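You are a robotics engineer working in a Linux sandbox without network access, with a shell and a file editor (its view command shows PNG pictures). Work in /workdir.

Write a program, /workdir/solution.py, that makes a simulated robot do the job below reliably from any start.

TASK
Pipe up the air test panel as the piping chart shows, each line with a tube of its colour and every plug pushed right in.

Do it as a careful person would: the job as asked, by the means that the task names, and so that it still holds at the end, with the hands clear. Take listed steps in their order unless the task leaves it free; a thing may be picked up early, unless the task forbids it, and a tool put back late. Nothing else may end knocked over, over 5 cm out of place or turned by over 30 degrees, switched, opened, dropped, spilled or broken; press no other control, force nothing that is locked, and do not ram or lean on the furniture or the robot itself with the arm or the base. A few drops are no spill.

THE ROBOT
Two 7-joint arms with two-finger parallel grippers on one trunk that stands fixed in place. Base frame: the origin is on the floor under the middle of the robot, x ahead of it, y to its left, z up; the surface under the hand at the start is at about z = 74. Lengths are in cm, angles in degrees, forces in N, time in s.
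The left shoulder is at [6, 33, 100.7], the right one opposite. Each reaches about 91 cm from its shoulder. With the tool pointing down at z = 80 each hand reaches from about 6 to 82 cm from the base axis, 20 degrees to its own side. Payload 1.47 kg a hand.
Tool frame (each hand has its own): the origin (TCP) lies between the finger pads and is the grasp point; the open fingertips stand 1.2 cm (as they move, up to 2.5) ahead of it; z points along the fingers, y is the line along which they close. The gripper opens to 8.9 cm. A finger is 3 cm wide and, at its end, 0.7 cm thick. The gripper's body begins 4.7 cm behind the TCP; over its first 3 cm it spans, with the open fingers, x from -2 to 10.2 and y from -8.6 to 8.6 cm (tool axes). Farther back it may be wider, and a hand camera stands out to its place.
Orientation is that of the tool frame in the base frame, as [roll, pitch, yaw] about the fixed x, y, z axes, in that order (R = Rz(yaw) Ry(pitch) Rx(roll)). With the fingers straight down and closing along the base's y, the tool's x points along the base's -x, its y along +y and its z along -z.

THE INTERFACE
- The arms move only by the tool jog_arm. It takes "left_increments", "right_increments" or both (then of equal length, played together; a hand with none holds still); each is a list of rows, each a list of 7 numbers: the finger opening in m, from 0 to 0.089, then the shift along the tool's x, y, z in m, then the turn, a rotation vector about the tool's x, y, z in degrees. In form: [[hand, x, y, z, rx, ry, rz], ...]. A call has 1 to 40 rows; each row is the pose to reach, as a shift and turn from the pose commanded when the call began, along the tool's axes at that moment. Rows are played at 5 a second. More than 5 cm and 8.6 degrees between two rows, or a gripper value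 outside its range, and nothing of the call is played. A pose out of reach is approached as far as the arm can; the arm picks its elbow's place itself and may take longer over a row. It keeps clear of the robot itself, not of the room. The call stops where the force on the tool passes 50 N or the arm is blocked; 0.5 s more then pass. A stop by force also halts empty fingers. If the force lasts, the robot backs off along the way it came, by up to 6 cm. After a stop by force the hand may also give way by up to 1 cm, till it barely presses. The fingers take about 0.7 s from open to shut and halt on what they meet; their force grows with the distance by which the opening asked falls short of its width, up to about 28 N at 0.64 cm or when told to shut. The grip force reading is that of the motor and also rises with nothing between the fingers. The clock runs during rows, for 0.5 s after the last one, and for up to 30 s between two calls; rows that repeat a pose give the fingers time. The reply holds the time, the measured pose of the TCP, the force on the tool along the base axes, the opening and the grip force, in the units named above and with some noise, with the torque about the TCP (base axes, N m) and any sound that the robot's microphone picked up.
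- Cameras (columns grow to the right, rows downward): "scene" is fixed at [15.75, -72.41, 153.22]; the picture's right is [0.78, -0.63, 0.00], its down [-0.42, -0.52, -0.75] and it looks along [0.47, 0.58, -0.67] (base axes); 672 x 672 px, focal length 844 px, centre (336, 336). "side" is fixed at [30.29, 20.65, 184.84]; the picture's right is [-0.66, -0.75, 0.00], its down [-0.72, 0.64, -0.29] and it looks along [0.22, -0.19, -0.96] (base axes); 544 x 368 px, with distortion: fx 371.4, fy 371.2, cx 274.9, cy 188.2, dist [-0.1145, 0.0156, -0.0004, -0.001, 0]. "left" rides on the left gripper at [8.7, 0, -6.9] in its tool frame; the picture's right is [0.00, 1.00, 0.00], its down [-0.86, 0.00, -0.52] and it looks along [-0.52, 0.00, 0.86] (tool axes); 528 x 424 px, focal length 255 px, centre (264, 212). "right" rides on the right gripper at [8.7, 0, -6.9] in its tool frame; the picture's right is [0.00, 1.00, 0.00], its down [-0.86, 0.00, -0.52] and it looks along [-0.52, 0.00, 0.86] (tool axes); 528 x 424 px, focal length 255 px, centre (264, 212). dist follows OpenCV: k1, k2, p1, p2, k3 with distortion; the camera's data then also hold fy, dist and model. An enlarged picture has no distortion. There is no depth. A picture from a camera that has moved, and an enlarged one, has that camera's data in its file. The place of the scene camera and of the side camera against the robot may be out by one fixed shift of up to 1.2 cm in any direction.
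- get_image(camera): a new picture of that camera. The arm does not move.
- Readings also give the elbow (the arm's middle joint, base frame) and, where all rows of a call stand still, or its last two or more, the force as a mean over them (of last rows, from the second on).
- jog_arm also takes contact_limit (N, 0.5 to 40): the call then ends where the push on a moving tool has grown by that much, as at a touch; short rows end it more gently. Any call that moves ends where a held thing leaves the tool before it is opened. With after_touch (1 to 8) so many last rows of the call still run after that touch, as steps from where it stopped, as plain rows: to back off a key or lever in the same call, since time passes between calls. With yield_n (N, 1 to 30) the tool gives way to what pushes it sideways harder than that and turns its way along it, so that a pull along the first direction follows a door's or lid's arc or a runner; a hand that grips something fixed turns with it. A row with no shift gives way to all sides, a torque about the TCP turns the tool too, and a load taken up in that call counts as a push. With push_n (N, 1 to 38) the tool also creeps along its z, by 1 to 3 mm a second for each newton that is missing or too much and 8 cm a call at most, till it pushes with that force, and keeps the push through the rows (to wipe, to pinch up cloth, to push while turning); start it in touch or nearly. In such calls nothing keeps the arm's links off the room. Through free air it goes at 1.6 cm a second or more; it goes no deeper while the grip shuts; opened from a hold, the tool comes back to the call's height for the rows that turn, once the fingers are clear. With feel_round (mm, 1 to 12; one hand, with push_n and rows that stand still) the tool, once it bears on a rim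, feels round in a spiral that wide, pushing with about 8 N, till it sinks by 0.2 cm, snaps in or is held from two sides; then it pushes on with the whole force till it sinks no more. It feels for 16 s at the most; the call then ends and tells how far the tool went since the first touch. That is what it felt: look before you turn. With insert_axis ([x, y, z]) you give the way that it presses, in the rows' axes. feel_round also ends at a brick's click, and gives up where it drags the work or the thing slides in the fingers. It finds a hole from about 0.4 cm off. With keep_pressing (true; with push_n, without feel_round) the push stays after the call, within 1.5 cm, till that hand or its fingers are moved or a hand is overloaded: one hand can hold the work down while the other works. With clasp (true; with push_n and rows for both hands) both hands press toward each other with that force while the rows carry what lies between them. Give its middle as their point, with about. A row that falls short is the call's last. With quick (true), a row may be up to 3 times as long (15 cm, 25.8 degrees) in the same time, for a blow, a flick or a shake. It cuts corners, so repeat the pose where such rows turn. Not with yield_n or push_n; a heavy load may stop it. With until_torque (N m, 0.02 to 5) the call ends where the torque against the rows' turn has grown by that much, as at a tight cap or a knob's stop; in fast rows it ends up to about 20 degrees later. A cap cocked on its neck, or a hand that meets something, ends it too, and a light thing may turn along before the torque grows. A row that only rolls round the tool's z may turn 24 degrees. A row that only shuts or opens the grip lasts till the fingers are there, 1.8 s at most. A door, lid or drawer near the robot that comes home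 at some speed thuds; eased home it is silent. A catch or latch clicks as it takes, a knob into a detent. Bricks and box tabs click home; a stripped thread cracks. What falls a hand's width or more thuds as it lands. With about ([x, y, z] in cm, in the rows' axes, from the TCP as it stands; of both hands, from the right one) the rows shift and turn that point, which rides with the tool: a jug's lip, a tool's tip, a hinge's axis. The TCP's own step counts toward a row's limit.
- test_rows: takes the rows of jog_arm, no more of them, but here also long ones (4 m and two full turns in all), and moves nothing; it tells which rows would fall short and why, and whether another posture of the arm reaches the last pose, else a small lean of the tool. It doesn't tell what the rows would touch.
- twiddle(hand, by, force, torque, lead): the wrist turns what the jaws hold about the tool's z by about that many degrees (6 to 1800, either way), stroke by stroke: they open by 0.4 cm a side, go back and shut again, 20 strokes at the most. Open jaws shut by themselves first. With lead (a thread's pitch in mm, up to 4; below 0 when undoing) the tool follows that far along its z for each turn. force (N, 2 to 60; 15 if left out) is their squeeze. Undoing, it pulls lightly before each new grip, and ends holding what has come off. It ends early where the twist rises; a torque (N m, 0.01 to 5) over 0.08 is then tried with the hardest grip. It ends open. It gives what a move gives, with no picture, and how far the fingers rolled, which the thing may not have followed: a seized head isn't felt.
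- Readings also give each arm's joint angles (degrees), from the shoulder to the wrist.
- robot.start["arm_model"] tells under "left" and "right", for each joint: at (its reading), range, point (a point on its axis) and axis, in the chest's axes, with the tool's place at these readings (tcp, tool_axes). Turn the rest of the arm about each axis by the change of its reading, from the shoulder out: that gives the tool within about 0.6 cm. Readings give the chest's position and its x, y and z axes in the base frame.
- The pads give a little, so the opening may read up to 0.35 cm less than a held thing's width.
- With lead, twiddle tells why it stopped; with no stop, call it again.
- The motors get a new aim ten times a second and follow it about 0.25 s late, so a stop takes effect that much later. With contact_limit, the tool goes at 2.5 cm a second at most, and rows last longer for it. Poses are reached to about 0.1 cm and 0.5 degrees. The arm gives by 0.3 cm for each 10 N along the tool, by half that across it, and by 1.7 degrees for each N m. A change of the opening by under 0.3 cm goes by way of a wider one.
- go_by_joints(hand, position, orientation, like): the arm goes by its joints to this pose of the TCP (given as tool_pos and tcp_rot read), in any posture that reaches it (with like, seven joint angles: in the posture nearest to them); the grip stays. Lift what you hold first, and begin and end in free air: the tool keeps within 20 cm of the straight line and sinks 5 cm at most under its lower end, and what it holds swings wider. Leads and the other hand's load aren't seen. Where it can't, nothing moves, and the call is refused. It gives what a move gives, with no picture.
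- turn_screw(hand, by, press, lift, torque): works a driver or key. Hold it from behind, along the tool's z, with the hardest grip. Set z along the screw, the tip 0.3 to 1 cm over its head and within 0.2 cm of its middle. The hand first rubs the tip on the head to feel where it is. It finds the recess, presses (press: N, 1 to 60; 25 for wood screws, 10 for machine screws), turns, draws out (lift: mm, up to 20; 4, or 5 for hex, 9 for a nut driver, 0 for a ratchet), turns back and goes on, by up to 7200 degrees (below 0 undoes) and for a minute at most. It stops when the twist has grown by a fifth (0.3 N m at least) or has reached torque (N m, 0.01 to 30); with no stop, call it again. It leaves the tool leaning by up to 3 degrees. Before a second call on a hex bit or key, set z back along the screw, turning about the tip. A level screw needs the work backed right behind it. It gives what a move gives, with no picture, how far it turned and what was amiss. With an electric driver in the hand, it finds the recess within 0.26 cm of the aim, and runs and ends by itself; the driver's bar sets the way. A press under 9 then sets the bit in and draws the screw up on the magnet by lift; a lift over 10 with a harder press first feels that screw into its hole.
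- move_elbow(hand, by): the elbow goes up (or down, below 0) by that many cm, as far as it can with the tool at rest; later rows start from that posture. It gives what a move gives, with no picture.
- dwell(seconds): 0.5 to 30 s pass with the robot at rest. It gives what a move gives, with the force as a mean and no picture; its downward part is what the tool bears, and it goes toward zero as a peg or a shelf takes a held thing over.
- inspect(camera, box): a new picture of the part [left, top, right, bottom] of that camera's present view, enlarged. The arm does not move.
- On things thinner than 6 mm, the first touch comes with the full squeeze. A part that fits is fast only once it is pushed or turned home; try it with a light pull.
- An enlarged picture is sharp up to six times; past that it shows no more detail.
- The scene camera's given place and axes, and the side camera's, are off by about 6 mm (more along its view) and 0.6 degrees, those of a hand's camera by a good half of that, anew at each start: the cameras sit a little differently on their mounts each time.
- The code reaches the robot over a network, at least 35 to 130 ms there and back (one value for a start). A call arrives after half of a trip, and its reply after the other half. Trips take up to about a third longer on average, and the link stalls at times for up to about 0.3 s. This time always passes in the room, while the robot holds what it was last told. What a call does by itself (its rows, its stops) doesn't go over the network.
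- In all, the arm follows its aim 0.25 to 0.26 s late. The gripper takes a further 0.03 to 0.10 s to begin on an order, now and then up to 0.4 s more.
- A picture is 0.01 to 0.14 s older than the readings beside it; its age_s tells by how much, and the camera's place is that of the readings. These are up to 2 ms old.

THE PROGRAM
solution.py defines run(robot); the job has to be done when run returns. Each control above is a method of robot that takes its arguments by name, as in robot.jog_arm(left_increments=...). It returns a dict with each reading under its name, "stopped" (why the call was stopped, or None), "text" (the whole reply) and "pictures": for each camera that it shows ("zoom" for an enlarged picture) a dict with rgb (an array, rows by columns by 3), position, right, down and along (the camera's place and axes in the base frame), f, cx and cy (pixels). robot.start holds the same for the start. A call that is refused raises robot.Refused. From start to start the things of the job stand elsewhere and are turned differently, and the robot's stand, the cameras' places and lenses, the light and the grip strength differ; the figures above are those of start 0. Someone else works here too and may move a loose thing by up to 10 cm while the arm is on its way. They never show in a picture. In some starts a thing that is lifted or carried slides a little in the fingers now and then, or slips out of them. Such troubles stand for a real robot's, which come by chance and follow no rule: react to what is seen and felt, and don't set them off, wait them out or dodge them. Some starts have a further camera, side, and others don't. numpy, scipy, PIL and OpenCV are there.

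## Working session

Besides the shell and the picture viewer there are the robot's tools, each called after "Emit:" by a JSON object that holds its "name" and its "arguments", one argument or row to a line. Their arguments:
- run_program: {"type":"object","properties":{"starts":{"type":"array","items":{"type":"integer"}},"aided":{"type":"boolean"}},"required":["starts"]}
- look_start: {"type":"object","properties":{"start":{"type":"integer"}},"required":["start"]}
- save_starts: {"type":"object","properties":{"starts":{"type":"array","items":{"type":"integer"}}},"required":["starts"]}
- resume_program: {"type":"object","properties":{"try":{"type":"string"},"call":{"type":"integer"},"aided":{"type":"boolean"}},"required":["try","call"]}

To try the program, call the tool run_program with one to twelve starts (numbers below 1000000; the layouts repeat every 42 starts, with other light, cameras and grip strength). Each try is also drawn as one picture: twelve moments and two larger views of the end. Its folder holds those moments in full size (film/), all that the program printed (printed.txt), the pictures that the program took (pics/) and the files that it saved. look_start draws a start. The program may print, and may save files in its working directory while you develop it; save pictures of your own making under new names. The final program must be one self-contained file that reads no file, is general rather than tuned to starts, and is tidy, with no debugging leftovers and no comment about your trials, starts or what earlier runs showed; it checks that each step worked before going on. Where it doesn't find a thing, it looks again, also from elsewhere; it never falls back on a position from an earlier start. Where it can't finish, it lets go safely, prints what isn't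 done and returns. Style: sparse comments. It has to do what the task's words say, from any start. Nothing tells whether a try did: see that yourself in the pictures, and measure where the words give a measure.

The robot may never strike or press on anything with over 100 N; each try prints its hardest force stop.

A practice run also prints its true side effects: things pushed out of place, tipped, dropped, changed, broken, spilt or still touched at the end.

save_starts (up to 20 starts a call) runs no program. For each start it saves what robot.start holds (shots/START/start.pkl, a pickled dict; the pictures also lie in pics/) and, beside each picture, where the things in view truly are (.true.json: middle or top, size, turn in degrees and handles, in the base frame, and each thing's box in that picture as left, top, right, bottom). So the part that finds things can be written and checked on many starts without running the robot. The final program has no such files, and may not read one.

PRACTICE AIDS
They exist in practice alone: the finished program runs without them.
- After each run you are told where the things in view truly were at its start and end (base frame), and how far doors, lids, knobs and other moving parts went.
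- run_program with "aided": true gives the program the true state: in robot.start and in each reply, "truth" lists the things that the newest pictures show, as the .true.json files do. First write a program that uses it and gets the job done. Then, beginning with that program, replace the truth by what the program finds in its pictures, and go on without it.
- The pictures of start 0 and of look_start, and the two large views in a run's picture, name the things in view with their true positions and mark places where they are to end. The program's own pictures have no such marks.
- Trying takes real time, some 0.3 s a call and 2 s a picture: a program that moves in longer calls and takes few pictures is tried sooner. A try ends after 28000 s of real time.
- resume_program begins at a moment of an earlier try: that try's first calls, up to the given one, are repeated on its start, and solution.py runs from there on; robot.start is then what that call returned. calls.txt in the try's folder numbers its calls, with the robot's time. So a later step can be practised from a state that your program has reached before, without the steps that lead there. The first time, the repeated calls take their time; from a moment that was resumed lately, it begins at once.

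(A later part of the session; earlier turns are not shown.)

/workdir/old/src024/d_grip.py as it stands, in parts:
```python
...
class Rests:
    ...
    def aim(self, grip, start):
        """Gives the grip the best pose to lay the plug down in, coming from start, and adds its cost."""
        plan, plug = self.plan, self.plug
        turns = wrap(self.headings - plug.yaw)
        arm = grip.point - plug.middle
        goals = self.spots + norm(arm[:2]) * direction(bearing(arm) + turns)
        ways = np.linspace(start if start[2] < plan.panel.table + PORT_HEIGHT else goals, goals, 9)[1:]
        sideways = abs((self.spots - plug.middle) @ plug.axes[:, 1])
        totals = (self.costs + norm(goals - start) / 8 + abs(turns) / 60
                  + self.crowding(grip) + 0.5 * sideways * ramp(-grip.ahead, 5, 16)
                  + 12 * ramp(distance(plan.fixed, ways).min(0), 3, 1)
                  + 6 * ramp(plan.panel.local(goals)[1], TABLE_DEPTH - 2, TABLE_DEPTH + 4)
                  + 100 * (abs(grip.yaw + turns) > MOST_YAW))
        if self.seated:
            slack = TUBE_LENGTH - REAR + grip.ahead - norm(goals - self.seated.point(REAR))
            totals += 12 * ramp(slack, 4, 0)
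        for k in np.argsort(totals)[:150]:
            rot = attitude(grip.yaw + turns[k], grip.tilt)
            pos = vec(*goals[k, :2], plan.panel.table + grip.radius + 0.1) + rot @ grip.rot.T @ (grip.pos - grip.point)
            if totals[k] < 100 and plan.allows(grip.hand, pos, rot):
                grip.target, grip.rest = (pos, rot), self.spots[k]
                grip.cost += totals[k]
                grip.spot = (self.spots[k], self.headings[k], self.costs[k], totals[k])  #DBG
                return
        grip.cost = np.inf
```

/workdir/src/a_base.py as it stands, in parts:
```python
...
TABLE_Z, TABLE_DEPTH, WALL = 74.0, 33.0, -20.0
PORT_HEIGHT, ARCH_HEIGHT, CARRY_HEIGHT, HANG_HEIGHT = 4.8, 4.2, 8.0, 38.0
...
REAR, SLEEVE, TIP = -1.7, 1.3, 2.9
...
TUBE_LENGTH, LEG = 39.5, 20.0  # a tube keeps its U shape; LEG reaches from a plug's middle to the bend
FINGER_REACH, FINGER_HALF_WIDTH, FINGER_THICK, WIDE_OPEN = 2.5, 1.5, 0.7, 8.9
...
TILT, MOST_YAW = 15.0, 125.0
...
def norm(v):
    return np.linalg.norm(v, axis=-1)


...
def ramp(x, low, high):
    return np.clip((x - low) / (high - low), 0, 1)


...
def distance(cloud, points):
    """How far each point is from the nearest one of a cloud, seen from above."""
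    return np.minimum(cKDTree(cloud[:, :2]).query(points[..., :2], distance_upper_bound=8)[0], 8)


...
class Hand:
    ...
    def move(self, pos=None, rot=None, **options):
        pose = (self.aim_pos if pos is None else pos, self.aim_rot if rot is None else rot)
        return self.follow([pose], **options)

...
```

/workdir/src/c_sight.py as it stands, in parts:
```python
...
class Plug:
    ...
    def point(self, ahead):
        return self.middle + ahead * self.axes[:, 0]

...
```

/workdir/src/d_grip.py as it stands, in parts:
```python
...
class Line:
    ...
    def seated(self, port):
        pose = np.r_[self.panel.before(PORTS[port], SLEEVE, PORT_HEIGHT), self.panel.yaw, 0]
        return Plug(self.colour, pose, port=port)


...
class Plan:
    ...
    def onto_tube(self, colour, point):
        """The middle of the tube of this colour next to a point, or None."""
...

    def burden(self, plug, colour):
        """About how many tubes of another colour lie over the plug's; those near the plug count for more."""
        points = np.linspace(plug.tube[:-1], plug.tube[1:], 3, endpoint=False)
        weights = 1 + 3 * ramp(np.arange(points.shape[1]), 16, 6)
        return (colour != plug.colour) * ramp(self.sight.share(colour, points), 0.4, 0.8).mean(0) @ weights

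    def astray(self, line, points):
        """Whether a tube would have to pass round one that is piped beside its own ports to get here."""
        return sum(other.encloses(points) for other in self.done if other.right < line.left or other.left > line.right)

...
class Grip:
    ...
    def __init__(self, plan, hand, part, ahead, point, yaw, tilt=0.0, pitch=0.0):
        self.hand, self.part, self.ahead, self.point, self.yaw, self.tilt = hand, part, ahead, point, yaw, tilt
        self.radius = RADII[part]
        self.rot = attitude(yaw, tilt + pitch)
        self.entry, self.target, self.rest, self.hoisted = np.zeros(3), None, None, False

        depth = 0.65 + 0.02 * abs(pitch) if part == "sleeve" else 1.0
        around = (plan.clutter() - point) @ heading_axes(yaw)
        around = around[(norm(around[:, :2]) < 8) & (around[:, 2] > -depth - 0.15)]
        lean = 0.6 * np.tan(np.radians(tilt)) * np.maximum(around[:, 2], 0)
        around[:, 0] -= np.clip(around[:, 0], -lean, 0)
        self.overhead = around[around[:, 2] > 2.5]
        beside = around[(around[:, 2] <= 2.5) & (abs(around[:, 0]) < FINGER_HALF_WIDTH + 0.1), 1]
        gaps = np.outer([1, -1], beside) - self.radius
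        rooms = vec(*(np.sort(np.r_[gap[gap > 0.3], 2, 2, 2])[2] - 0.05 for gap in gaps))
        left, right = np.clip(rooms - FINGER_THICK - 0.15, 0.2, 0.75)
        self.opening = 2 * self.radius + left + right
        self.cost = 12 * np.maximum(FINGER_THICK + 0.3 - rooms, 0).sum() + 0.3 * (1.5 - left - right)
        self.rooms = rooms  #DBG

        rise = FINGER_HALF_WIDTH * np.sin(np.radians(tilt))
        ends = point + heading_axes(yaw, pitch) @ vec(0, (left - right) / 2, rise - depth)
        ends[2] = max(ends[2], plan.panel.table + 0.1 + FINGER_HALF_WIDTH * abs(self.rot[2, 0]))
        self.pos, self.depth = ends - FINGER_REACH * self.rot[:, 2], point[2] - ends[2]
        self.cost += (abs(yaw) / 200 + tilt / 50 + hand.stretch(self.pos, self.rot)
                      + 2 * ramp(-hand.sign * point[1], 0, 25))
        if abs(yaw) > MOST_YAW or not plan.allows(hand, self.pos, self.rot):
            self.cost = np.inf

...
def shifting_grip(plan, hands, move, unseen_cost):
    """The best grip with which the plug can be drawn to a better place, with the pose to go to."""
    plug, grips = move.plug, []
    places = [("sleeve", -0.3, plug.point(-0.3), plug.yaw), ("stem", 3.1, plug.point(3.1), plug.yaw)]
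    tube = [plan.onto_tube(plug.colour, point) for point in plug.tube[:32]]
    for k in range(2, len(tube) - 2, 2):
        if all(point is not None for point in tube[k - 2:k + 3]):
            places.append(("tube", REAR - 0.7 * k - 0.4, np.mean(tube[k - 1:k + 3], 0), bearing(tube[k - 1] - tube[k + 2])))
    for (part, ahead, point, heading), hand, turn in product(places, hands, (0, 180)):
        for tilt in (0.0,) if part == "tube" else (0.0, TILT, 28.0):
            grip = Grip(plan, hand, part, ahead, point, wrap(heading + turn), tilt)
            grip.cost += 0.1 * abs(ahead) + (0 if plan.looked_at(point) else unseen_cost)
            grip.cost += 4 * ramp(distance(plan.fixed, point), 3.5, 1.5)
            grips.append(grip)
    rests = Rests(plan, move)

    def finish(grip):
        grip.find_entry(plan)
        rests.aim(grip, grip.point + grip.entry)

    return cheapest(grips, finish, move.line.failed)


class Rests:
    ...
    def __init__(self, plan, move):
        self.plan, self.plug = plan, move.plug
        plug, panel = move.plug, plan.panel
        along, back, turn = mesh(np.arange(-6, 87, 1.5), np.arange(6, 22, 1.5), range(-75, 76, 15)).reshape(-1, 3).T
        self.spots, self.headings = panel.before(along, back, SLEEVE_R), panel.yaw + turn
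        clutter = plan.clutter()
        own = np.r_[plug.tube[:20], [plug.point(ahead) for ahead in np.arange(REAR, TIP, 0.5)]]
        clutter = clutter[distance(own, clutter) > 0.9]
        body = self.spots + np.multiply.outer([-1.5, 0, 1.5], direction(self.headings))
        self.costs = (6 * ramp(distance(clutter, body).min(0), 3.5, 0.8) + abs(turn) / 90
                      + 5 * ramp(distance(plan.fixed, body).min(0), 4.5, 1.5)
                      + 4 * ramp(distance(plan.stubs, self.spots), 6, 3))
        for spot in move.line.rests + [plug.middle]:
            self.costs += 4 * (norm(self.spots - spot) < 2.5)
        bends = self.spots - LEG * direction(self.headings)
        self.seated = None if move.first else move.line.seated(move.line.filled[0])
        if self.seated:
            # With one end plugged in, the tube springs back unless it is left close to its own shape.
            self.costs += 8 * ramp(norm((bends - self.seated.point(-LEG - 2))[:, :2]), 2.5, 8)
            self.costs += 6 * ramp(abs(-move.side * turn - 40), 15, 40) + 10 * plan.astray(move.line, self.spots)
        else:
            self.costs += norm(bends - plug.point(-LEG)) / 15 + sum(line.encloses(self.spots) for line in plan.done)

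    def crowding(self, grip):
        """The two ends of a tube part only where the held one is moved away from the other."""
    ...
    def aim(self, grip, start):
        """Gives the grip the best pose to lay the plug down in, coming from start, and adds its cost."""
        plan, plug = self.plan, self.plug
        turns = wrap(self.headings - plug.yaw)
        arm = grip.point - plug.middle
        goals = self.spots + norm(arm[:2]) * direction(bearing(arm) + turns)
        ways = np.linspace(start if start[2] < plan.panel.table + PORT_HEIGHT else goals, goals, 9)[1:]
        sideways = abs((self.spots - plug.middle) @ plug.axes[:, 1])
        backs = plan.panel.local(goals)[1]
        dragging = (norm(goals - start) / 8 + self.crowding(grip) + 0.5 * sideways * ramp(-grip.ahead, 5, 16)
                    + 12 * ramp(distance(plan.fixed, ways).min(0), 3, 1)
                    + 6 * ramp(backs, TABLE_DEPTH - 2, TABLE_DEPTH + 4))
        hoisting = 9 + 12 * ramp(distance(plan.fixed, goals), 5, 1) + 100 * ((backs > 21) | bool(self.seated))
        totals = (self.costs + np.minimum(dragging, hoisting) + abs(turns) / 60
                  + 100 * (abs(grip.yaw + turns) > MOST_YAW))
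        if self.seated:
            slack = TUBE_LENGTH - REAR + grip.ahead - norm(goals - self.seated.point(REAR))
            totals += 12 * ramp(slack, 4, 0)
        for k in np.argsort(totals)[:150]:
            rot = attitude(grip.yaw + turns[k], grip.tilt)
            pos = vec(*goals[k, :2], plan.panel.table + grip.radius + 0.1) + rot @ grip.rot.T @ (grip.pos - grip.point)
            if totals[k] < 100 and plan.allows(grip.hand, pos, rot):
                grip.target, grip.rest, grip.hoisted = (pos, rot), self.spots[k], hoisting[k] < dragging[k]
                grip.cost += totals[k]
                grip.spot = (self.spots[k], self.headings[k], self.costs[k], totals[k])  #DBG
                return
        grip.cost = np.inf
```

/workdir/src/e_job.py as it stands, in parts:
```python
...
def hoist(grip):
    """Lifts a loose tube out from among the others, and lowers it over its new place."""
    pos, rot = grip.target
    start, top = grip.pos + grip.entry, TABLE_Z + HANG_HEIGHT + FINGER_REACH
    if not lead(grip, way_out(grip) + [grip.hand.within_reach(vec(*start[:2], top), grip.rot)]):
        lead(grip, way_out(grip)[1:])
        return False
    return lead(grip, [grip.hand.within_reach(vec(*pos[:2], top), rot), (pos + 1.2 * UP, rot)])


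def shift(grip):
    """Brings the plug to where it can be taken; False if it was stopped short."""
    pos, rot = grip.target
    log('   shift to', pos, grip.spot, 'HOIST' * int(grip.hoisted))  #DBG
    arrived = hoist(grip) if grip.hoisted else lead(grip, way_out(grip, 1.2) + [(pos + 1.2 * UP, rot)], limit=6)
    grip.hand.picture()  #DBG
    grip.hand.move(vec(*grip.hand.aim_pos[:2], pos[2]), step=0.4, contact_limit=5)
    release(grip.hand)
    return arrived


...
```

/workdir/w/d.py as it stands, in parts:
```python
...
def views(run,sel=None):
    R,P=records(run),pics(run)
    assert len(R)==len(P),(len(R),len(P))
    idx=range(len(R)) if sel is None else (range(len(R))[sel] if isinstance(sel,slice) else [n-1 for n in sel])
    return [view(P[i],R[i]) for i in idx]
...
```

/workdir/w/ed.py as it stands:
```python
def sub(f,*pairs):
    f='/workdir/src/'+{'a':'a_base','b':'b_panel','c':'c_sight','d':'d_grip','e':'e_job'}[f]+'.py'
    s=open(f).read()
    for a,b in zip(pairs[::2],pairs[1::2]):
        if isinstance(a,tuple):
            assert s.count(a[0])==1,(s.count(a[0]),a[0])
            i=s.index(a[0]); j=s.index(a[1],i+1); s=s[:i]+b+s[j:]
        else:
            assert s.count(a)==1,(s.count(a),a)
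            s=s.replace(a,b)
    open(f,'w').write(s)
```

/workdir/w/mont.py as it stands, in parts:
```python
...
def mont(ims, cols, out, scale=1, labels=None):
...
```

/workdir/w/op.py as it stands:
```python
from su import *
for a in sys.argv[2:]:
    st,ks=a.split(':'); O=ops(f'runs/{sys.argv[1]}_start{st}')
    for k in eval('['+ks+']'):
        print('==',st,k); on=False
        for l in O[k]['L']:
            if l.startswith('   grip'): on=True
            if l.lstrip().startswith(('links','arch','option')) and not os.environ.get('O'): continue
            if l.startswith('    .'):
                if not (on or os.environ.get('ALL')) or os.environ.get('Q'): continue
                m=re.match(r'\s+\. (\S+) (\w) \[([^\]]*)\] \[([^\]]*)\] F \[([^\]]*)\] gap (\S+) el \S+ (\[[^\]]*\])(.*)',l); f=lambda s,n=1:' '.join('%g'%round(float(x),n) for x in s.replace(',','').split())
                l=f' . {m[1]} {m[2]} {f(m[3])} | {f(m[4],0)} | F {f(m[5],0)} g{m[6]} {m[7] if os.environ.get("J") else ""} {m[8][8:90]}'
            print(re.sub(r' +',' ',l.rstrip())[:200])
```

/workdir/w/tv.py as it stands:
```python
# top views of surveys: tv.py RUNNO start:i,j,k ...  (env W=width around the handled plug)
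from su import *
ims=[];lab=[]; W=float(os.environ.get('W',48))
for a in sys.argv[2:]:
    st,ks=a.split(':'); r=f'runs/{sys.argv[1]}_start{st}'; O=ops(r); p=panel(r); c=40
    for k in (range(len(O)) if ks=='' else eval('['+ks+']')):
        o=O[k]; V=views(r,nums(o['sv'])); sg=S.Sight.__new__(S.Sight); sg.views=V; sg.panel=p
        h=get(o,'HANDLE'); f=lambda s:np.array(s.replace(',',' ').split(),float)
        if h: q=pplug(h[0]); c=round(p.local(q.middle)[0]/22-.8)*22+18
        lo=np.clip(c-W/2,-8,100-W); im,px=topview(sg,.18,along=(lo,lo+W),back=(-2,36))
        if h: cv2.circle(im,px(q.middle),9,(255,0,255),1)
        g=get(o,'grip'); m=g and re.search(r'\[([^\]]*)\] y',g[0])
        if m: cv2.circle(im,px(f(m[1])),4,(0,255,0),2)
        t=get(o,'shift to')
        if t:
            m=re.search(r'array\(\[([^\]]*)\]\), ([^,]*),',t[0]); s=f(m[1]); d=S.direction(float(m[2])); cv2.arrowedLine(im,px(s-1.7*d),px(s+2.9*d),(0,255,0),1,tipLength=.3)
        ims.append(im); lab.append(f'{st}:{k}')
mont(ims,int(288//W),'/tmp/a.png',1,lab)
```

```bash
cd /workdir && W=56 ./py w/tv.py 024 1429:3,4 && cp /tmp/a.png /tmp/b.png && W=56 ./py w/tv.py 029 1429:0,1,2,3,4 && ./py - <<'EOF'
from su import *
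r='runs/029_start1429'
V=views(r,[9,14,17,18,27,36])
mont([v.rgb[:,:,::-1].copy() if v.rgb.shape[1]==528 else cv2.resize(v.rgb[:,:,::-1],(528,424)) for v in V],3,'/tmp/c.png',1,[str(v.n) for v in V])
a=cv2.imread('/tmp/a.png'); c=cv2.imread('/tmp/c.png'); w=max(a.shape[1],c.shape[1])
cv2.imwrite('/tmp/a.png',np.vstack([np.pad(x,((0,0),(0,w-x.shape[1]),(0,0))) for x in (a,c)]))
EOF
./py w/op.py 029 1429:0,1 | grep '^ \.' 
```

```text
 . 433.1 r 57.5 -1 78.9 | -180 0 34 | F 0 0 -0 g2.11
 . 435.7 r 57.3 -1.3 76.8 | -180 0 34 | F -0 0 -0 g2.11
 . 438.2 r 57.3 -1.4 76.8 | -180 -0 34 | F -0 0 0 g0.53
 . 439.4 r 57.4 -1.3 78 | -180 -0 34 | F 1 -0 -0 g0.53
 . 440.2 r 57.3 -1.3 78 | -180 0 34 | F -0 0 -0 g0.53
 . 445.5 r 55.3 -12.7 77.7 | -180 0 -50 | F 0 1 -0 g0.53
 . 447.3 r 55.3 -12.6 76.7 | -180 0 -50 | F 1 0 1 g0.53 'stopped': "stopped in row 4 (right hand): the force on the tool changed by as muc
 . 448.8 r 55.3 -12.7 76.6 | -180 0 -50 | F 0 0 0 g2.62
 . 452.7 r 55.2 -12.6 85.1 | -180 0 -50 | F -0 -0 -0 g2.62
 . 456.6 r 55.4 -12.4 93.3 | -180 0 -50 | F -0 0 0 g8.9
 . 458.9 r 48.8 -27.5 112.2 | -180 -14 -0 | F -1 1 0 g8.9
 . 461.4 l 48.9 17.6 112.2 | -180 -14 -0 | F 0 1 1 g8.86
 . 480.2 r 55.1 -8.7 79.8 | 180 -0 8 | F 1 -0 1 g2.12
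 . 482.8 r 54.8 -8.7 77.5 | 180 -0 8 | F 0 0 -0 g2.12
 . 486.2 r 54.8 -8.7 77.5 | 180 -0 8 | F -0 -0 -0 g0.58
 . 487.3 r 54.8 -8.6 78.6 | 180 -0 8 | F -3 -1 -0 g0.58
 . 488.1 r 54.8 -8.6 78.6 | 180 -0 8 | F -3 -0 -0 g0.58
 . 489.8 r 54.7 -10 78.6 | -180 -1 4 | F 2 1 0 g0.58 'stopped': "stopped in row 3 (right hand): the force on the tool changed by as muc
 . 491.0 r 54.7 -10.3 78.8 | -180 -1 3 | F 3 0 0 g0.58 'stopped': "stopped in row 2 (right hand): the force on the tool changed by as muc
 . 492.3 r 54.7 -10.5 79 | -180 -1 1 | F 3 0 -1 g0.58 'stopped': "stopped in row 2 (right hand): the force on the tool changed by as muc
 . 494.6 r 54.9 -10.3 77 | -180 -2 1 | F 4 2 2 g0.58 'stopped': "stopped in row 8 (right hand): the force on the tool changed by as muc
 . 496.0 r 54.8 -10.4 76.9 | -180 -2 1 | F 0 0 0 g2.59
 . 499.9 r 54.8 -10.3 84.9 | -180 -2 1 | F -0 -0 -0 g2.59
 . 503.7 r 55 -10.2 93.2 | -180 -2 1 | F -1 0 -1 g8.91
 . 506.0 r 48.9 -27.4 112.2 | -180 -14 0 | F -1 0 -1 g8.91
 . 508.4 l 48.9 17.6 112.2 | 180 -14 -0 | F 0 -0 1 g8.86
```

View /tmp/a.png

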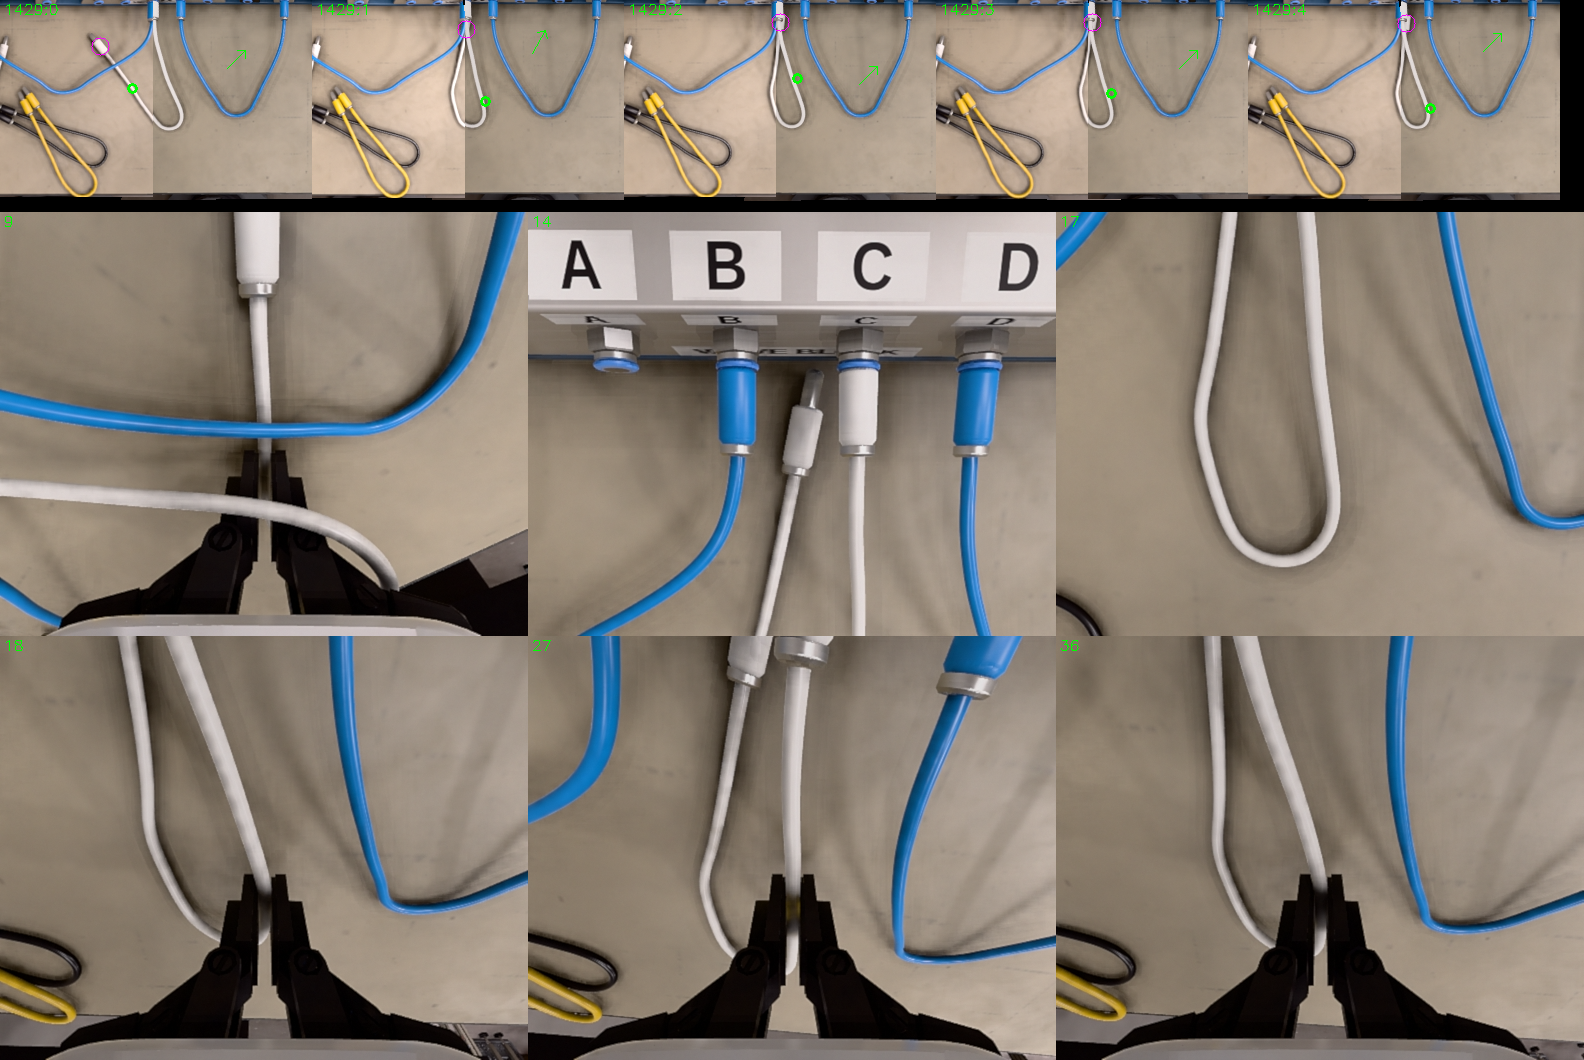

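```bash
cd /workdir && cat src/c_sight.py
```

```text
# ---------------------------------------------------------------- tubes and plugs

def colour_maps(view, panel):
    """How much each pixel looks like each tube colour, judged against the bare table round it."""
    size = view.rgb.shape[1::-1]
    rgb = cv2.GaussianBlur(view.rgb.astype(np.float32), (0, 0), 0.7) + 6
    small = np.log(cv2.resize(rgb, None, fx=0.25, fy=0.25, interpolation=cv2.INTER_AREA))
    spots = view.on_level(4 * mesh(range(small.shape[0]), range(small.shape[1]))[..., ::-1] + 2, panel.table)
    on_table = panel.on_table(spots)
    if not on_table.any():
        return np.zeros(rgb.shape[:2] + (len(MATERIALS),), np.float32)
    shades = small[on_table]
    usual = np.median(shades[shades.mean(1) > np.percentile(shades.mean(1), 70) - 0.6], 0)
    scale = view.f / (view.place[2] - panel.table)
    table = usual
    for darker, lighter in ((0.5, 0.3), (0.25, 0.2), (0.15, 0.12)):
        off = small - table
        bare = (on_table & (np.ptp(off, axis=-1) < 0.09) & (off.mean(-1) > -darker)
                & (off.mean(-1) < lighter)).astype(np.float32)
        table = ((cv2.GaussianBlur(small * bare[..., None], (0, 0), 0.6 * scale) + 0.003 * usual)
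                 / (cv2.GaussianBlur(bare, (0, 0), 0.6 * scale)[..., None] + 0.003))
    r, g, b = np.moveaxis(rgb / np.exp(cv2.resize(table, size)), -1, 0)
    blue = ramp(b - r, 0.3, 0.6) * ramp(b / r, 1.4, 1.8)
    redder = r * b / g ** 2
    red = ramp(r - g, 0.25, 0.55) * ramp(redder, 1.05, 1.35)
    yellow = ramp((r + g) / 2 - b, 0.18, 0.42) * ramp(g - b, 0.06, 0.15) * ramp(redder, 1.35, 1.05)
    plain = 1 - np.maximum(blue, np.maximum(red, yellow))
    white = ramp(b * b / r, 1.25, 1.65) * ramp(r, 0.8, 1.0) * plain
    # Unlike a shadow, black plastic has none of the table's tint.
    untinted = ramp(g - 6 * np.clip(b - g, -1, 0.15 * g), 0.65, 0.3) * ramp(b - r, 0.3, 0.2)
    black = ramp(g, 0.95, 0.45) * untinted
    black = np.minimum(cv2.morphologyEx(black, cv2.MORPH_CLOSE, disc(0.3 * scale)), untinted)
    plain *= cv2.resize(on_table.astype(np.float32), size)
    black, metal = (cv2.morphologyEx(image * plain, cv2.MORPH_OPEN, disc(0.16 * scale))
                    for image in (black, untinted))
    return np.stack([black, white, blue, red, yellow, metal], -1).astype(np.float32)


class Plug:
    """pose holds the middle of the sleeve, and the yaw and pitch of the way the plug points."""

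    def __init__(self, colour, pose, likeness=1.0, port=None):
        self.colour, self.likeness, self.port = colour, likeness, port
        self.mate = self.tube = None
        self.place(pose)

    def place(self, pose):
        self.pose = pose
        self.middle, self.yaw, self.pitch = pose[:3], wrap(pose[3]), pose[4]
        self.axes = heading_axes(self.yaw, self.pitch)

    def point(self, ahead):
        return self.middle + ahead * self.axes[:, 0]

    def right_of_mate(self, ahead):
        across = self.mate.point(ahead) - self.point(ahead)
        return across @ (self.axes[:, 1] + self.mate.axes[:, 1]) > 0

    def is_right_end(self):
        """Whether this end's leg is the right one at the tube's bend; None if that cannot be told."""
        x, y, _ = (self.tube - self.tube[0]).T
        area = (y[:-1] @ x[1:] - x[:-1] @ y[1:]) / 2
        if abs(area) > (65 if self.mate else 40):
            return area > 0
        return self.right_of_mate(-LEG) if self.mate else None

    def crosses_mate(self):
        return bool(self.mate) and self.is_right_end() != self.right_of_mate(REAR)

    def lies_under_mate(self, cloud):
        """Tells by the heights of the tube's points which of two crossed legs is the lower one."""
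        legs = []
        for end in (self, self.mate):
            x, y, _ = ((cloud - end.middle) @ heading_axes(end.yaw)).T
            legs.append((abs(y) < 0.4) & (x < REAR - 0.3) & (x > -10))
        own, other = (cloud[leg & ~(legs[0] & legs[1]), 2] for leg in legs)
        rise = own.mean() - other.mean() if len(own) and len(other) else 0
        return rise < 0.02 * (self.pitch - self.mate.pitch)

    def overlaps(self, other):
        ahead, aside, _ = (other.middle - self.middle) @ self.axes
        return abs(ahead) < 1.8 and abs(aside) < 1.0

    def __repr__(self):  #DBG
        return f'<{self.colour} {self.port or self.middle} y{self.yaw:.1f} p{self.pitch:.1f} L{self.likeness:.2f}>'  #DBG


def plug_frames(view, poses):
    """For each pose, rows: along the plug, across it as the view shows it, and toward the camera."""
    axis = direction(poses[:, 3], poses[:, 4])
    across = unit(np.cross(axis, poses[:, :3] - view.place))
    return np.stack([axis, across, np.cross(axis, across)], 1)


def plug_pixels(view, poses, spots):
    """For each pose, the pixels that show these (ahead, across) spots on and beside the plug."""
    ahead, aside = spots.reshape(-1, 2).T
    radius = np.interp(ahead, [REAR - 0.4, REAR - 0.1, SLEEVE + 0.4, SLEEVE + 0.7],
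                       [TUBE_R, SLEEVE_R, SLEEVE_R, STEM_R])
    local = np.stack([ahead, aside, np.sqrt(np.maximum(radius ** 2 - aside ** 2, 0))], -1)
    return view.project(poses[:, None, :3] + local @ plug_frames(view, poses)).reshape((-1,) + spots.shape)


def plug_likeness(view, colour, poses):
    """About 1 where a plug lies in plain view, and 0.5 or less where there is none."""
    own = view.maps[colour]

    def seen(image, ahead, across):
        return sample(image, plug_pixels(view, poses, mesh(ahead, across)))

    def share(image, ahead, across):
        return seen(image, ahead, across).mean((1, 2))

    along = np.linspace(0.2 - SLEEVE, SLEEVE - 0.2, 6)
    allowed = np.maximum(own, 0.6 * view.covers[colour])
    tube = seen(allowed, [-2.2, -2.7, -3.3, -3.9], [-0.2, 0, 0.2]).max(2).mean(1)
    return (share(allowed, along, [-0.5, -0.3, 0, 0.3, 0.5])
            - 0.4 * share(own, along, [-0.95, 0.95])
            - 0.2 * share(own, [1.7, 2.1], [-0.6, 0.6])
            - 0.15 * share(own, [-1.5], [-0.45, 0, 0.45])
            - 0.15 * share(own, [-2.0, -2.4], [-0.6, 0.6])
            - 0.15 * share(own, [3.3, 3.7], [-0.15, 0.15])
            - (0.1 if colour == "white" else 0.4) * share(own, [1.8, 2.2, 2.6], [-0.2, 0, 0.2])
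            - 0.3 * (1 - tube))


def fit_lying(view, plug):
    """Fits the sleeve's outline in one view, taking the plug to lie flat on the table."""
    spots = mesh(np.arange(-1.65, 1.7, 0.1), np.arange(-1.05, 1.1, 0.1)).reshape(-1, 2)
    inside = np.minimum(SLEEVE - abs(spots[:, 0]), SLEEVE_R - abs(spots[:, 1]))
    weights = inside * np.exp(-(inside / 0.22) ** 2)
    weights /= np.where(weights > 0, weights[weights > 0].sum(), -weights[weights < 0].sum())
    image = np.maximum(view.maps[plug.colour], 0.4 * view.covers[plug.colour])
    pose = climb(lambda poses: sample(image, plug_pixels(view, poses, spots)) @ weights,
                 plug.pose, np.diag([0.15, 0.15, 0, 4, 0])[[0, 1, 3]])
    return Plug(plug.colour, pose, plug_likeness(view, plug.colour, pose[None])[0])


def plug_edges():
    """Rows: a point on an edge, the way across that edge, and the way that an end face there looks."""
    edges = []
    for first, last, radius in ((0.2 - SLEEVE, SLEEVE - 0.2, SLEEVE_R), (SLEEVE + 0.35, TIP - 0.2, STEM_R)):
        for ahead, side in product(np.arange(first, last + 0.01, 0.2), (-1, 1)):
            edges.append((ahead, side * radius, 0.03 * radius, 0, 1, 0))
    for ahead, radius, facing, angles in (
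            (REAR, COLLAR_R, -1, (-55, -40, 40, 55)), (-SLEEVE, COLLAR_R, 0, range(-45, 46, 15)),
            (SLEEVE, SLEEVE_R - 0.07, 1, (-60, -50, -40, 40, 50, 60)), (SLEEVE, STEM_R, 0, range(-40, 41, 20)),
            (TIP, STEM_R - 0.07, 1, range(-40, 41, 20))):
        edges += [(ahead, radius * np.sin(a), radius * np.cos(a), 1, 0, facing) for a in np.radians(angles)]
    return np.array(edges)


def edge_score(view, near, width):
    """A function that tells for plug poses how sharply their edges show in this view."""
    image = cv2.GaussianBlur(np.log(view.rgb.astype(np.float32) + 40), (0, 0), 0.7 * width * view.f / view.depth(near))
    edges = plug_edges()

    def score(poses):
        frames = plug_frames(view, poses)
        camera_ahead = ((view.place - poses[:, :3]) * frames[:, 0]).sum(-1)
        local = np.repeat(edges[None, :, :3], len(poses), 0)
        local[..., 2] *= np.where((camera_ahead[:, None] - edges[:, 0]) * edges[:, 5] > 0, -1, 1)
        points, across = poses[:, None, :3] + local @ frames, width * edges[:, 3:5] @ frames[:, :2]
        step = norm(sample(image, view.project(points + across)) - sample(image, view.project(points - across)))
        return (step / (step + 0.25)).mean(1)

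    return score


def lowest_point(poses):
    slope = np.sin(np.radians(poses[..., 4]))
    return poses[..., 2] + np.minimum(-SLEEVE * abs(slope) - SLEEVE_R, TIP * slope - STEM_R)


class Sight:
    """What some views show of the table in front of the panel."""

    def __init__(self, views, panel):
        self.views, self.panel = views, panel
        for view in views:
            maps = colour_maps(view, panel)
            view.maps = {name: maps[..., k].copy() for k, name in enumerate(MATERIALS)}
            view.covers = {colour: np.max([view.maps[other] for other in COLOURS[2:] if other != colour], 0)
                           for colour in COLOURS}
            view.maps["any"] = maps.max(-1)

    def best_view(self, points, near=None):
        """For each point, the number of the view that shows it from most nearly above it (or near), or -1."""
        near = points if near is None else near
        away = np.array([np.where(view.shows(points, 2), norm((near - view.place)[..., :2]), np.inf)
                         for view in self.views])
        return np.where(np.isfinite(away.min(0)), away.argmin(0), -1)

    def view_of(self, point):
        return self.views[self.best_view(point)]

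    def share(self, name, points, unseen=0.0, near=None):
        best, out = self.best_view(points, near), np.full(points.shape[:-1], unseen, np.float32)
        for k, view in enumerate(self.views):
            if (best == k).any():
                out[best == k] = sample(view.maps[name], view.project(points[best == k]))
        return out

    def pass_over(self, points, radius, views, colour=None):
        """From now on takes what runs through these points, or what has this colour there, for mere cover."""
        for view in views:
            near = np.zeros_like(view.maps["any"])
            width = 2 * radius * view.f / view.depth(points[0])
            cv2.polylines(near, [view.project(points).astype(np.int32)], False, 1, int(width) + 2)
            mask = near * cv2.morphologyEx(view.maps[colour], cv2.MORPH_CLOSE, disc(width / 3)) if colour else near
            for name in MATERIALS:
                view.maps[name] *= 1 - (near if name in (colour, "metal") else mask)
            for name in COLOURS:
                view.covers[name] = np.maximum(view.covers[name], mask)

    def plugs(self, colour):
        """What looks like a loose plug of this colour, likeliest first."""
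        panel = self.panel
        grid = panel.before(*mesh(np.arange(WALL + 1, 100, 0.2), np.arange(-1, TABLE_DEPTH + 2, 0.2)).T, SLEEVE_R)
        core = cv2.filter2D(self.share(colour, grid), -1, disc(3) / disc(3).sum())
        tried = mesh([-0.35, 0, 0.35], [-0.35, 0, 0.35], [0], np.arange(0, 360, 12), [0]).reshape(-1, 5)
        guesses = []
        while core.max() > 0.35 and len(guesses) < 110:
            row, column = np.unravel_index(core.argmax(), core.shape)
            cv2.circle(core, (int(column), int(row)), 4, 0, -1)
            poses = np.r_[grid[row, column], 0, 0] + tried
            likeness = plug_likeness(self.view_of(grid[row, column]), colour, poses)
            guesses.append(Plug(colour, poses[likeness.argmax()], likeness.max()))
        found, kept = [], []
        for guess in sorted(guesses, key=lambda plug: -plug.likeness)[:20]:
            if guess.likeness > 0.3 and not any(guess.overlaps(plug) and plug.likeness > 0.75 for plug in found):
                found.append(fit_lying(self.view_of(guess.middle), guess))
        for plug in sorted(found, key=lambda plug: -plug.likeness):
            if plug.likeness > 0.35 and not any(plug.overlaps(other) for other in kept):
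                kept.append(plug)
        return kept

    def trace(self, plug, others, height=TUBE_R):
        """Follows the plug's tube: its likeliest course, and a (cost, points) to each other plug."""
        def tube_end(end):
            view = self.views[self.best_view(end.point(REAR), plug.middle)]
            return view.on_level(view.project(end.point(REAR - 0.2)), self.panel.table + height)

        step, bends = 0.7, vec(0, -5, 5, -12, 12, -20, 20, -30, 30, -45, 45)
        ends = [tube_end(other) for other in others]
        paths, yaws, costs = tube_end(plug)[None, None], vec(plug.yaw + 180), vec(0)
        routes, course = [(np.inf, None)] * len(others), None
        for length in np.arange(step, TUBE_LENGTH * 1.25, step):
            parents = np.repeat(np.arange(len(yaws)), len(bends))
            ease = np.interp(abs(length - TUBE_LENGTH / 2), (5, 9), (60, 30))
            costs = (costs[:, None] + (bends / ease) ** 2).ravel()
            yaws = (yaws[:, None] + bends).ravel()
            points = paths[parents, -1] + step * direction(yaws)
            hidden = np.maximum(self.share("any", points, near=plug.middle), self.panel.local(points)[1] > TABLE_DEPTH)
            costs += ramp(self.share(plug.colour, points, near=plug.middle), 0.8, 0.1) * (1 - 0.7 * hidden)
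            order = np.argsort(costs)
            cells = np.round(np.c_[points[order, :2] / 0.25, yaws[order] / 8]) @ vec(1e6, 1e3, 1)
            keep = order[np.sort(np.unique(cells, return_index=True)[1])][:200]
            paths = np.concatenate([paths[parents[keep]], points[keep, None]], 1)
            doubled = (norm(paths[:, :-3] - paths[:, -1:]) < 0.6).any(1)
            yaws, costs = yaws[keep], costs[keep] + 0.6 * doubled
            if length < TUBE_LENGTH:
                course = paths[0]
            for k, (other, end) in enumerate(zip(others, ends)):
                total = (costs + (norm(paths[:, -1] - end) / 0.8) ** 2 + (wrap(yaws - other.yaw) / 40) ** 2
                         + ((length - TUBE_LENGTH) / 4) ** 2)
                if total.min() < routes[k][0]:
                    routes[k] = total.min(), paths[total.argmin()]
        return course, routes

    def pair_up(self, plugs):
        """Tells each plug its tube and, where the tube can be followed all the way, its mate."""
        links = []
        for plug in plugs:
            others = [other for other in plugs if other is not plug]
            plug.tube, routes = self.trace(plug, others)
            links += [(cost - 10 * (plug.likeness + other.likeness), plug, other, path)
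                      for other, (cost, path) in zip(others, routes) if cost < 15]
            log('   links', plug, [round(float(r[0]), 1) for r in routes])  #DBG
        for _, plug, other, path in sorted(links, key=lambda link: link[0]):
            if not plug.mate and not other.mate:
                plug.mate, plug.tube = other, path
                other.mate, other.tube = plug, path[::-1]

    def locate(self, plug, eye):
        """Measures in these close views a plug that lies somewhere on the line of sight from eye."""
        table = self.panel.table

        def sunk(poses):
            return np.maximum(table - 0.25 - lowest_point(poses), 0)

        def likeness(poses):
            each = np.sort([plug_likeness(view, plug.colour, poses) for view in self.views], 0)
            return vec(0.2, 0.35, 0.45) @ each - sunk(poses)

        ray = (eye - plug.middle) / (eye - plug.middle)[2]
        tried = mesh([-0.3, 0, 0.3], [-0.3, 0, 0.3], np.arange(0, 6.1, 0.4), [-12, 0, 12, 168, 180, 192],
                     [-36, -18, 0, 18]).reshape(-1, 5)
        tried[:, :2] += np.outer(tried[:, 2], ray[:2])
        pose = climb(likeness, plug.pose + tried[likeness(plug.pose + tried).argmax()],
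                     np.diag([0.15, 0.15, 0.3, 5, 8]))
        steps = np.diag([0.08, 0.08, 0.2, 2, 5])
        tried = pose + mesh([0], [0], range(-3, 4), [0], range(-4, 5)).reshape(-1, 5) @ steps
        for fineness in (1, 0.5):
            scores = [edge_score(view, pose[:3], 0.09 * fineness) for view in self.views]

            def sharpness(poses):
                return sum(score(poses) for score in scores) - sunk(poses)

            pose = climb(sharpness, tried[sharpness(tried).argmax()], steps * fineness)
            tried = pose[None]
        plug.likeness = likeness(tried)[0]
        pose[4] *= abs(pose[4]) > 4
        if lowest_point(pose) < table + 0.2:
            pose[2] += table - lowest_point(pose)
        plug.place(pose)

    def standing_out(self, plug):
        """How far a plug that should be seated stands out of its port, or None if it is not there."""
        outs = np.arange(-0.2, 1.7, 0.04)
        poses = plug.pose - np.outer(outs, [*plug.axes[:, 0], 0, 0])
        spots = mesh(np.arange(0.2 - SLEEVE, 0.9, 0.2), [-0.45, 0, 0.45])
        filled = np.min([sample(view.maps[plug.colour], plug_pixels(view, poses, spots)).mean((1, 2))
                         for view in self.views], 0)
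        sharpness = np.mean([edge_score(view, plug.middle, 0.06)(poses) for view in self.views], 0)
        best = (sharpness + 0.2 * filled).argmax()
        log('   SEAT', plug.port, plug.colour, round(outs[best], 2), round(filled[best], 2), round(sharpness[best], 2), [v.n for v in self.views])  #DBG
        return outs[best] if filled[best] > 0.4 else None

    def clouds(self):
        """By material, points on what the first view shows, at the heights where the others agree."""
        top, *others = self.views
        pixels = mesh(*(np.arange(2, size, 4) for size in top.rgb.shape[:2]))[..., ::-1]
        heights = np.r_[np.arange(0.3, 2, 0.2), np.arange(2.2, 8.5, 0.3)]
        points = np.array([top.on_level(pixels, self.panel.table + height) for height in heights])
        spots = [view.project(points) for view in others]
        clouds = {}
        for name in MATERIALS:
            own = sample(top.maps[name], pixels)
            agreed = own * sum(sample(view.maps[name], at, 0.5) for view, at in zip(others, spots))
            best = (gaussian_filter(agreed, (0.7, 2.5, 2.5)) - 0.2 * ramp(heights, 1, 3)[:, None, None]).argmax(0)
            clouds[name] = np.take_along_axis(points, best[None, ..., None], 0)[0][own > 0.5]
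        return clouds
```

```bash
cd /workdir && ./py - <<'EOF'
from ed import *
sub('d','''    def burden(self, plug, colour):''','''    def leg(self, plug):
        """Points along the plug's half of its tube. Under its seated mate, that is the lower half."""
        halves = [[self.onto_tube(plug.colour, point) for point in tube[:32]] for tube in (plug.tube, plug.tube[::-1])]
        rises = [own[2] - other[2] for own, other in islice(zip(*halves), 6, 22) if own is not None and other is not None]
        beneath = plug.mate and plug.mate.port and norm((plug.middle - plug.mate.middle)[:2]) < 4
        return halves[bool(beneath and rises and np.mean(rises) > 0.5)]

    def burden(self, plug, colour):''',
'''    tube = [plan.onto_tube(plug.colour, point) for point in plug.tube[:32]]
''','''    tube = plan.leg(plug)
''',
'''        self.entry, self.target, self.rest, self.hoisted = np.zeros(3), None, None, False''',
'''        self.entry, self.target, self.rest, self.hoist = np.zeros(3), None, None, 0.0''',
'''        hoisting = 9 + 12 * ramp(distance(plan.fixed, goals), 5, 1) + 100 * ((backs > 21) | bool(self.seated))
        totals = (self.costs + np.minimum(dragging, hoisting) + abs(turns) / 60
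                  + 100 * (abs(grip.yaw + turns) > MOST_YAW))
        if self.seated:
            slack = TUBE_LENGTH - REAR + grip.ahead - norm(goals - self.seated.point(REAR))
            totals += 12 * ramp(slack, 4, 0)
''','''        hoisting = self.hoist_cost + 12 * ramp(distance(plan.fixed, goals), 5, 1) + 100 * (backs > 21)
        totals = (self.costs + np.minimum(dragging, hoisting) + abs(turns) / 60
                  + 100 * (abs(grip.yaw + turns) > MOST_YAW))
        if self.seated:
            slack = TUBE_LENGTH - REAR + grip.ahead - norm(goals - self.seated.point(REAR))
            totals += 12 * ramp(slack, 4, 0)
''',
'''                    + 6 * ramp(backs, TABLE_DEPTH - 2, TABLE_DEPTH + 4))''','''                    + 6 * ramp(backs, TABLE_DEPTH - 2, TABLE_DEPTH + 4) + self.drag_cost)''',
'''            self.costs += 6 * ramp(abs(-move.side * turn - 40), 15, 40) + 10 * plan.astray(move.line, self.spots)
        else:
''','''            self.costs += 6 * ramp(abs(-move.side * turn - 40), 15, 40) + 10 * plan.astray(move.line, self.spots)
            self.drag_cost, self.hoist_cost = (10, 0) if plan.astray(move.line, plug.middle) else (0, 100)
        else:
            self.drag_cost, self.hoist_cost = 0, 9
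''',
'''                grip.target, grip.rest, grip.hoisted = (pos, rot), self.spots[k], hoisting[k] < dragging[k]
''','''                grip.target, grip.rest = (pos, rot), self.spots[k]
                grip.hoist = (hoisting[k] < dragging[k]) * (HANG_HEIGHT / 2 if self.seated else HANG_HEIGHT)
''')
sub('e','TABLE_Z + HANG_HEIGHT + FINGER_REACH','TABLE_Z + grip.hoist + FINGER_REACH',"'HOIST' * int(grip.hoisted)","'HOIST' * bool(grip.hoist)",'hoist(grip) if grip.hoisted','hoist(grip) if grip.hoist')
EOF
./mk && ./py w/res.py 024 1429:6,160
```

```text
024_start1429 228
```

Emit:
{"name": "resume_program", "arguments": {
  "try": "024_start1429",
  "call": 228
}}

```text
start 1429: the program ran to its end; ended at 602 s after 96 calls; force stops 0; side effects: none; picture: runs/030_start1429/film.png
truly, at the start (base frame, cm): black air tube middle [55.2, -2.0, 74.4]; black plug middle [63.3, 7.0, 74.7], turned -55.0 degrees; black plug middle [66.2, 2.9, 74.7], turned -54.0 degrees; white air tube middle [53.7, 27.0, 74.4]; white plug middle [65.7, 26.6, 74.7], turned -104.0 degrees; white plug middle [64.5, 21.9, 74.7], turned -104.0 degrees; blue air tube middle [56.2, -18.1, 74.4]; blue plug middle [67.4, -13.2, 74.7], turned -77.0 degrees; blue plug middle [68.0, -18.0, 74.7], turned -77.0 degrees; white air tube middle [45.9, -20.8, 74.6]; white plug middle [56.8, -25.0, 74.7], turned -123.0 degrees; white plug middle [55.9, -26.9, 74.7], turned -110.0 degrees; blue air tube middle [49.9, 10.7, 74.4]; blue plug middle [60.3, 16.7, 74.7], turned -71.0 degrees; blue plug middle [61.9, 12.2, 74.7], turned -71.0 degrees; red air tube middle [53.7, -40.0, 74.4]
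truly, at the end (base frame, cm): black air tube middle [48.1, 11.4, 74.4]; black plug middle [52.3, 22.3, 74.7], turned -28.0 degrees; black plug middle [53.7, 21.8, 74.7], turned -22.0 degrees; white air tube middle [53.7, 27.1, 74.4]; white plug middle [65.7, 26.6, 74.7], turned -104.0 degrees; white plug middle [64.5, 21.9, 74.7], turned -105.0 degrees; blue air tube middle [59.5, -20.1, 76.7]; blue plug middle [70.4, -11.6, 78.8], turned -89.0 degrees; blue plug middle [70.4, -28.5, 78.8], turned -90.0 degrees; white air tube middle [64.7, -18.0, 79.3]; white plug middle [70.4, -35.4, 78.8], turned -93.0 degrees; white plug middle [70.4, -7.2, 78.8], turned -90.0 degrees; blue air tube middle [63.9, 7.9, 78.9]; blue plug middle [70.3, 25.3, 78.8], turned -85.0 degrees; blue plug middle [70.4, -2.9, 78.8], turned -87.0 degrees; red air tube middle [53.7, -40.0, 74.4]
Stopped: cap
Not done: black tube into REGULATOR OUT, black tube into VALVE IN, white tube into PRESS UP, white tube into VALVE A, red tube into VALVE E, red tube into EJECTOR AIR, yellow tube into CUP, yellow tube into EJECTOR VAC
```

```bash
cd /workdir && ./py w/su.py 'runs/030*' && grep -e 'shift to' -e 'grip <' -e direct runs/030*/log.txt | cut -c1-200 && W=56 ./py w/tv.py 030 1429:
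```

```text
1429 601.5 FAIL Stopped: cap Not done: black tube into R 0:OPEN!the_way[TUG] 1:OPEN~st[EASE][HOIST] 2:OPEN 3:-
   direct <sleeve DIRECT right [64.63  4.46 74.71] y39 t15.0 open2.9 a-0.3 rooms[1.95 1.95] entry[0. 0.] c7.8>
   grip <sleeve DIRECT right [64.63  4.46 74.71] y39 t15.0 open2.9 a-0.3 rooms[1.95 1.95] entry[0. 0.] c7.8>
   direct <sleeve DIRECT right [64.72  3.59 74.71] y39 t15.0 open2.9 a-0.3 rooms[1.95 1.95] entry[0. 0.] c10.7>
   grip <stem shift left [67.37  5.72 74.71] y39 t28.0 open2.3 a3.1 rooms[1.95 1.95] entry[0. 0.] c3.4>
   shift to [ 65.24 -18.95  76.82] (array([ 63.58, -17.98,  74.71]), -30.083400499394806, 0.3333333333333333, 1.4807233416565797) HOIST
   direct <sleeve DIRECT right [ 60.39 -18.46  75.84] y-84 t15.0 open2.9 a-0.3 rooms[1.95 1.95] entry[0. 0.] c1.5>
   grip <sleeve DIRECT right [ 60.39 -18.46  75.84] y-84 t15.0 open2.9 a-0.3 rooms[1.95 1.95] entry[0. 0.] c1.5>
```

View /tmp/a.png

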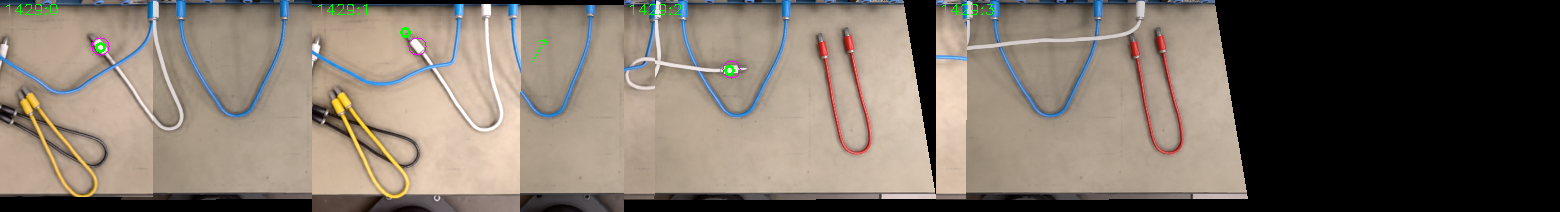

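```bash
cd /workdir && ./py - <<'EOF'
from ed import *
sub('d','''            self.drag_cost, self.hoist_cost = (10, 0) if plan.astray(move.line, plug.middle) else (0, 100)
''','','''            self.drag_cost, self.hoist_cost = 0, 9
''','',' + self.drag_cost)',')',
'''        hoisting = self.hoist_cost + 12 * ramp(distance(plan.fixed, goals), 5, 1) + 100 * (backs > 21)
        totals = (self.costs + np.minimum(dragging, hoisting) + abs(turns) / 60
                  + 100 * (abs(grip.yaw + turns) > MOST_YAW))
        if self.seated:
            slack = TUBE_LENGTH - REAR + grip.ahead - norm(goals - self.seated.point(REAR))
            totals += 12 * ramp(slack, 4, 0)
''','''        hoisting = 12 * ramp(distance(plan.fixed, goals), 5, 1) + 100 * (backs > 21)
        totals = self.costs + abs(turns) / 60 + 100 * (abs(grip.yaw + turns) > MOST_YAW)
        if self.seated:
            slack = TUBE_LENGTH - REAR + grip.ahead - norm(goals - self.seated.point(REAR))
            totals += 12 * ramp(slack, 4, 0)
            astray = plan.astray(self.line, plug.middle)
            totals += hoisting if astray > plan.astray(self.line, grip.point) else dragging + 10 * astray
            heights = np.full(len(goals), HANG_HEIGHT / 2 * (astray > plan.astray(self.line, grip.point)))
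        else:
            totals += np.minimum(dragging, hoisting + 9)
            heights = HANG_HEIGHT * (dragging > hoisting + 9)
''',
'''                grip.target, grip.rest = (pos, rot), self.spots[k]
                grip.hoist = (hoisting[k] < dragging[k]) * (HANG_HEIGHT / 2 if self.seated else HANG_HEIGHT)
''','''                grip.target, grip.rest, grip.hoist = (pos, rot), self.spots[k], heights[k]
''','''        self.plan, self.plug = plan, move.plug
''','''        self.plan, self.plug, self.line = plan, move.plug, move.line
''')
sub('d','''            astray = plan.astray(self.line, plug.middle)
            totals += hoisting if astray > plan.astray(self.line, grip.point) else dragging + 10 * astray
            heights = np.full(len(goals), HANG_HEIGHT / 2 * (astray > plan.astray(self.line, grip.point)))
        else:
            totals += np.minimum(dragging, hoisting + 9)
            heights = HANG_HEIGHT * (dragging > hoisting + 9)
''','''            astray = plan.astray(self.line, plug.middle)
            dragging += 10 * astray
            hoisting += 100 * (astray <= plan.astray(self.line, grip.point))
        else:
            hoisting += 9
        totals += np.minimum(dragging, hoisting)
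        heights = (hoisting < dragging) * (HANG_HEIGHT / 2 if self.seated else HANG_HEIGHT)
''')
EOF
./mk && ./py w/res.py 024 1429:6,160
```

```text
024_start1429 228
```

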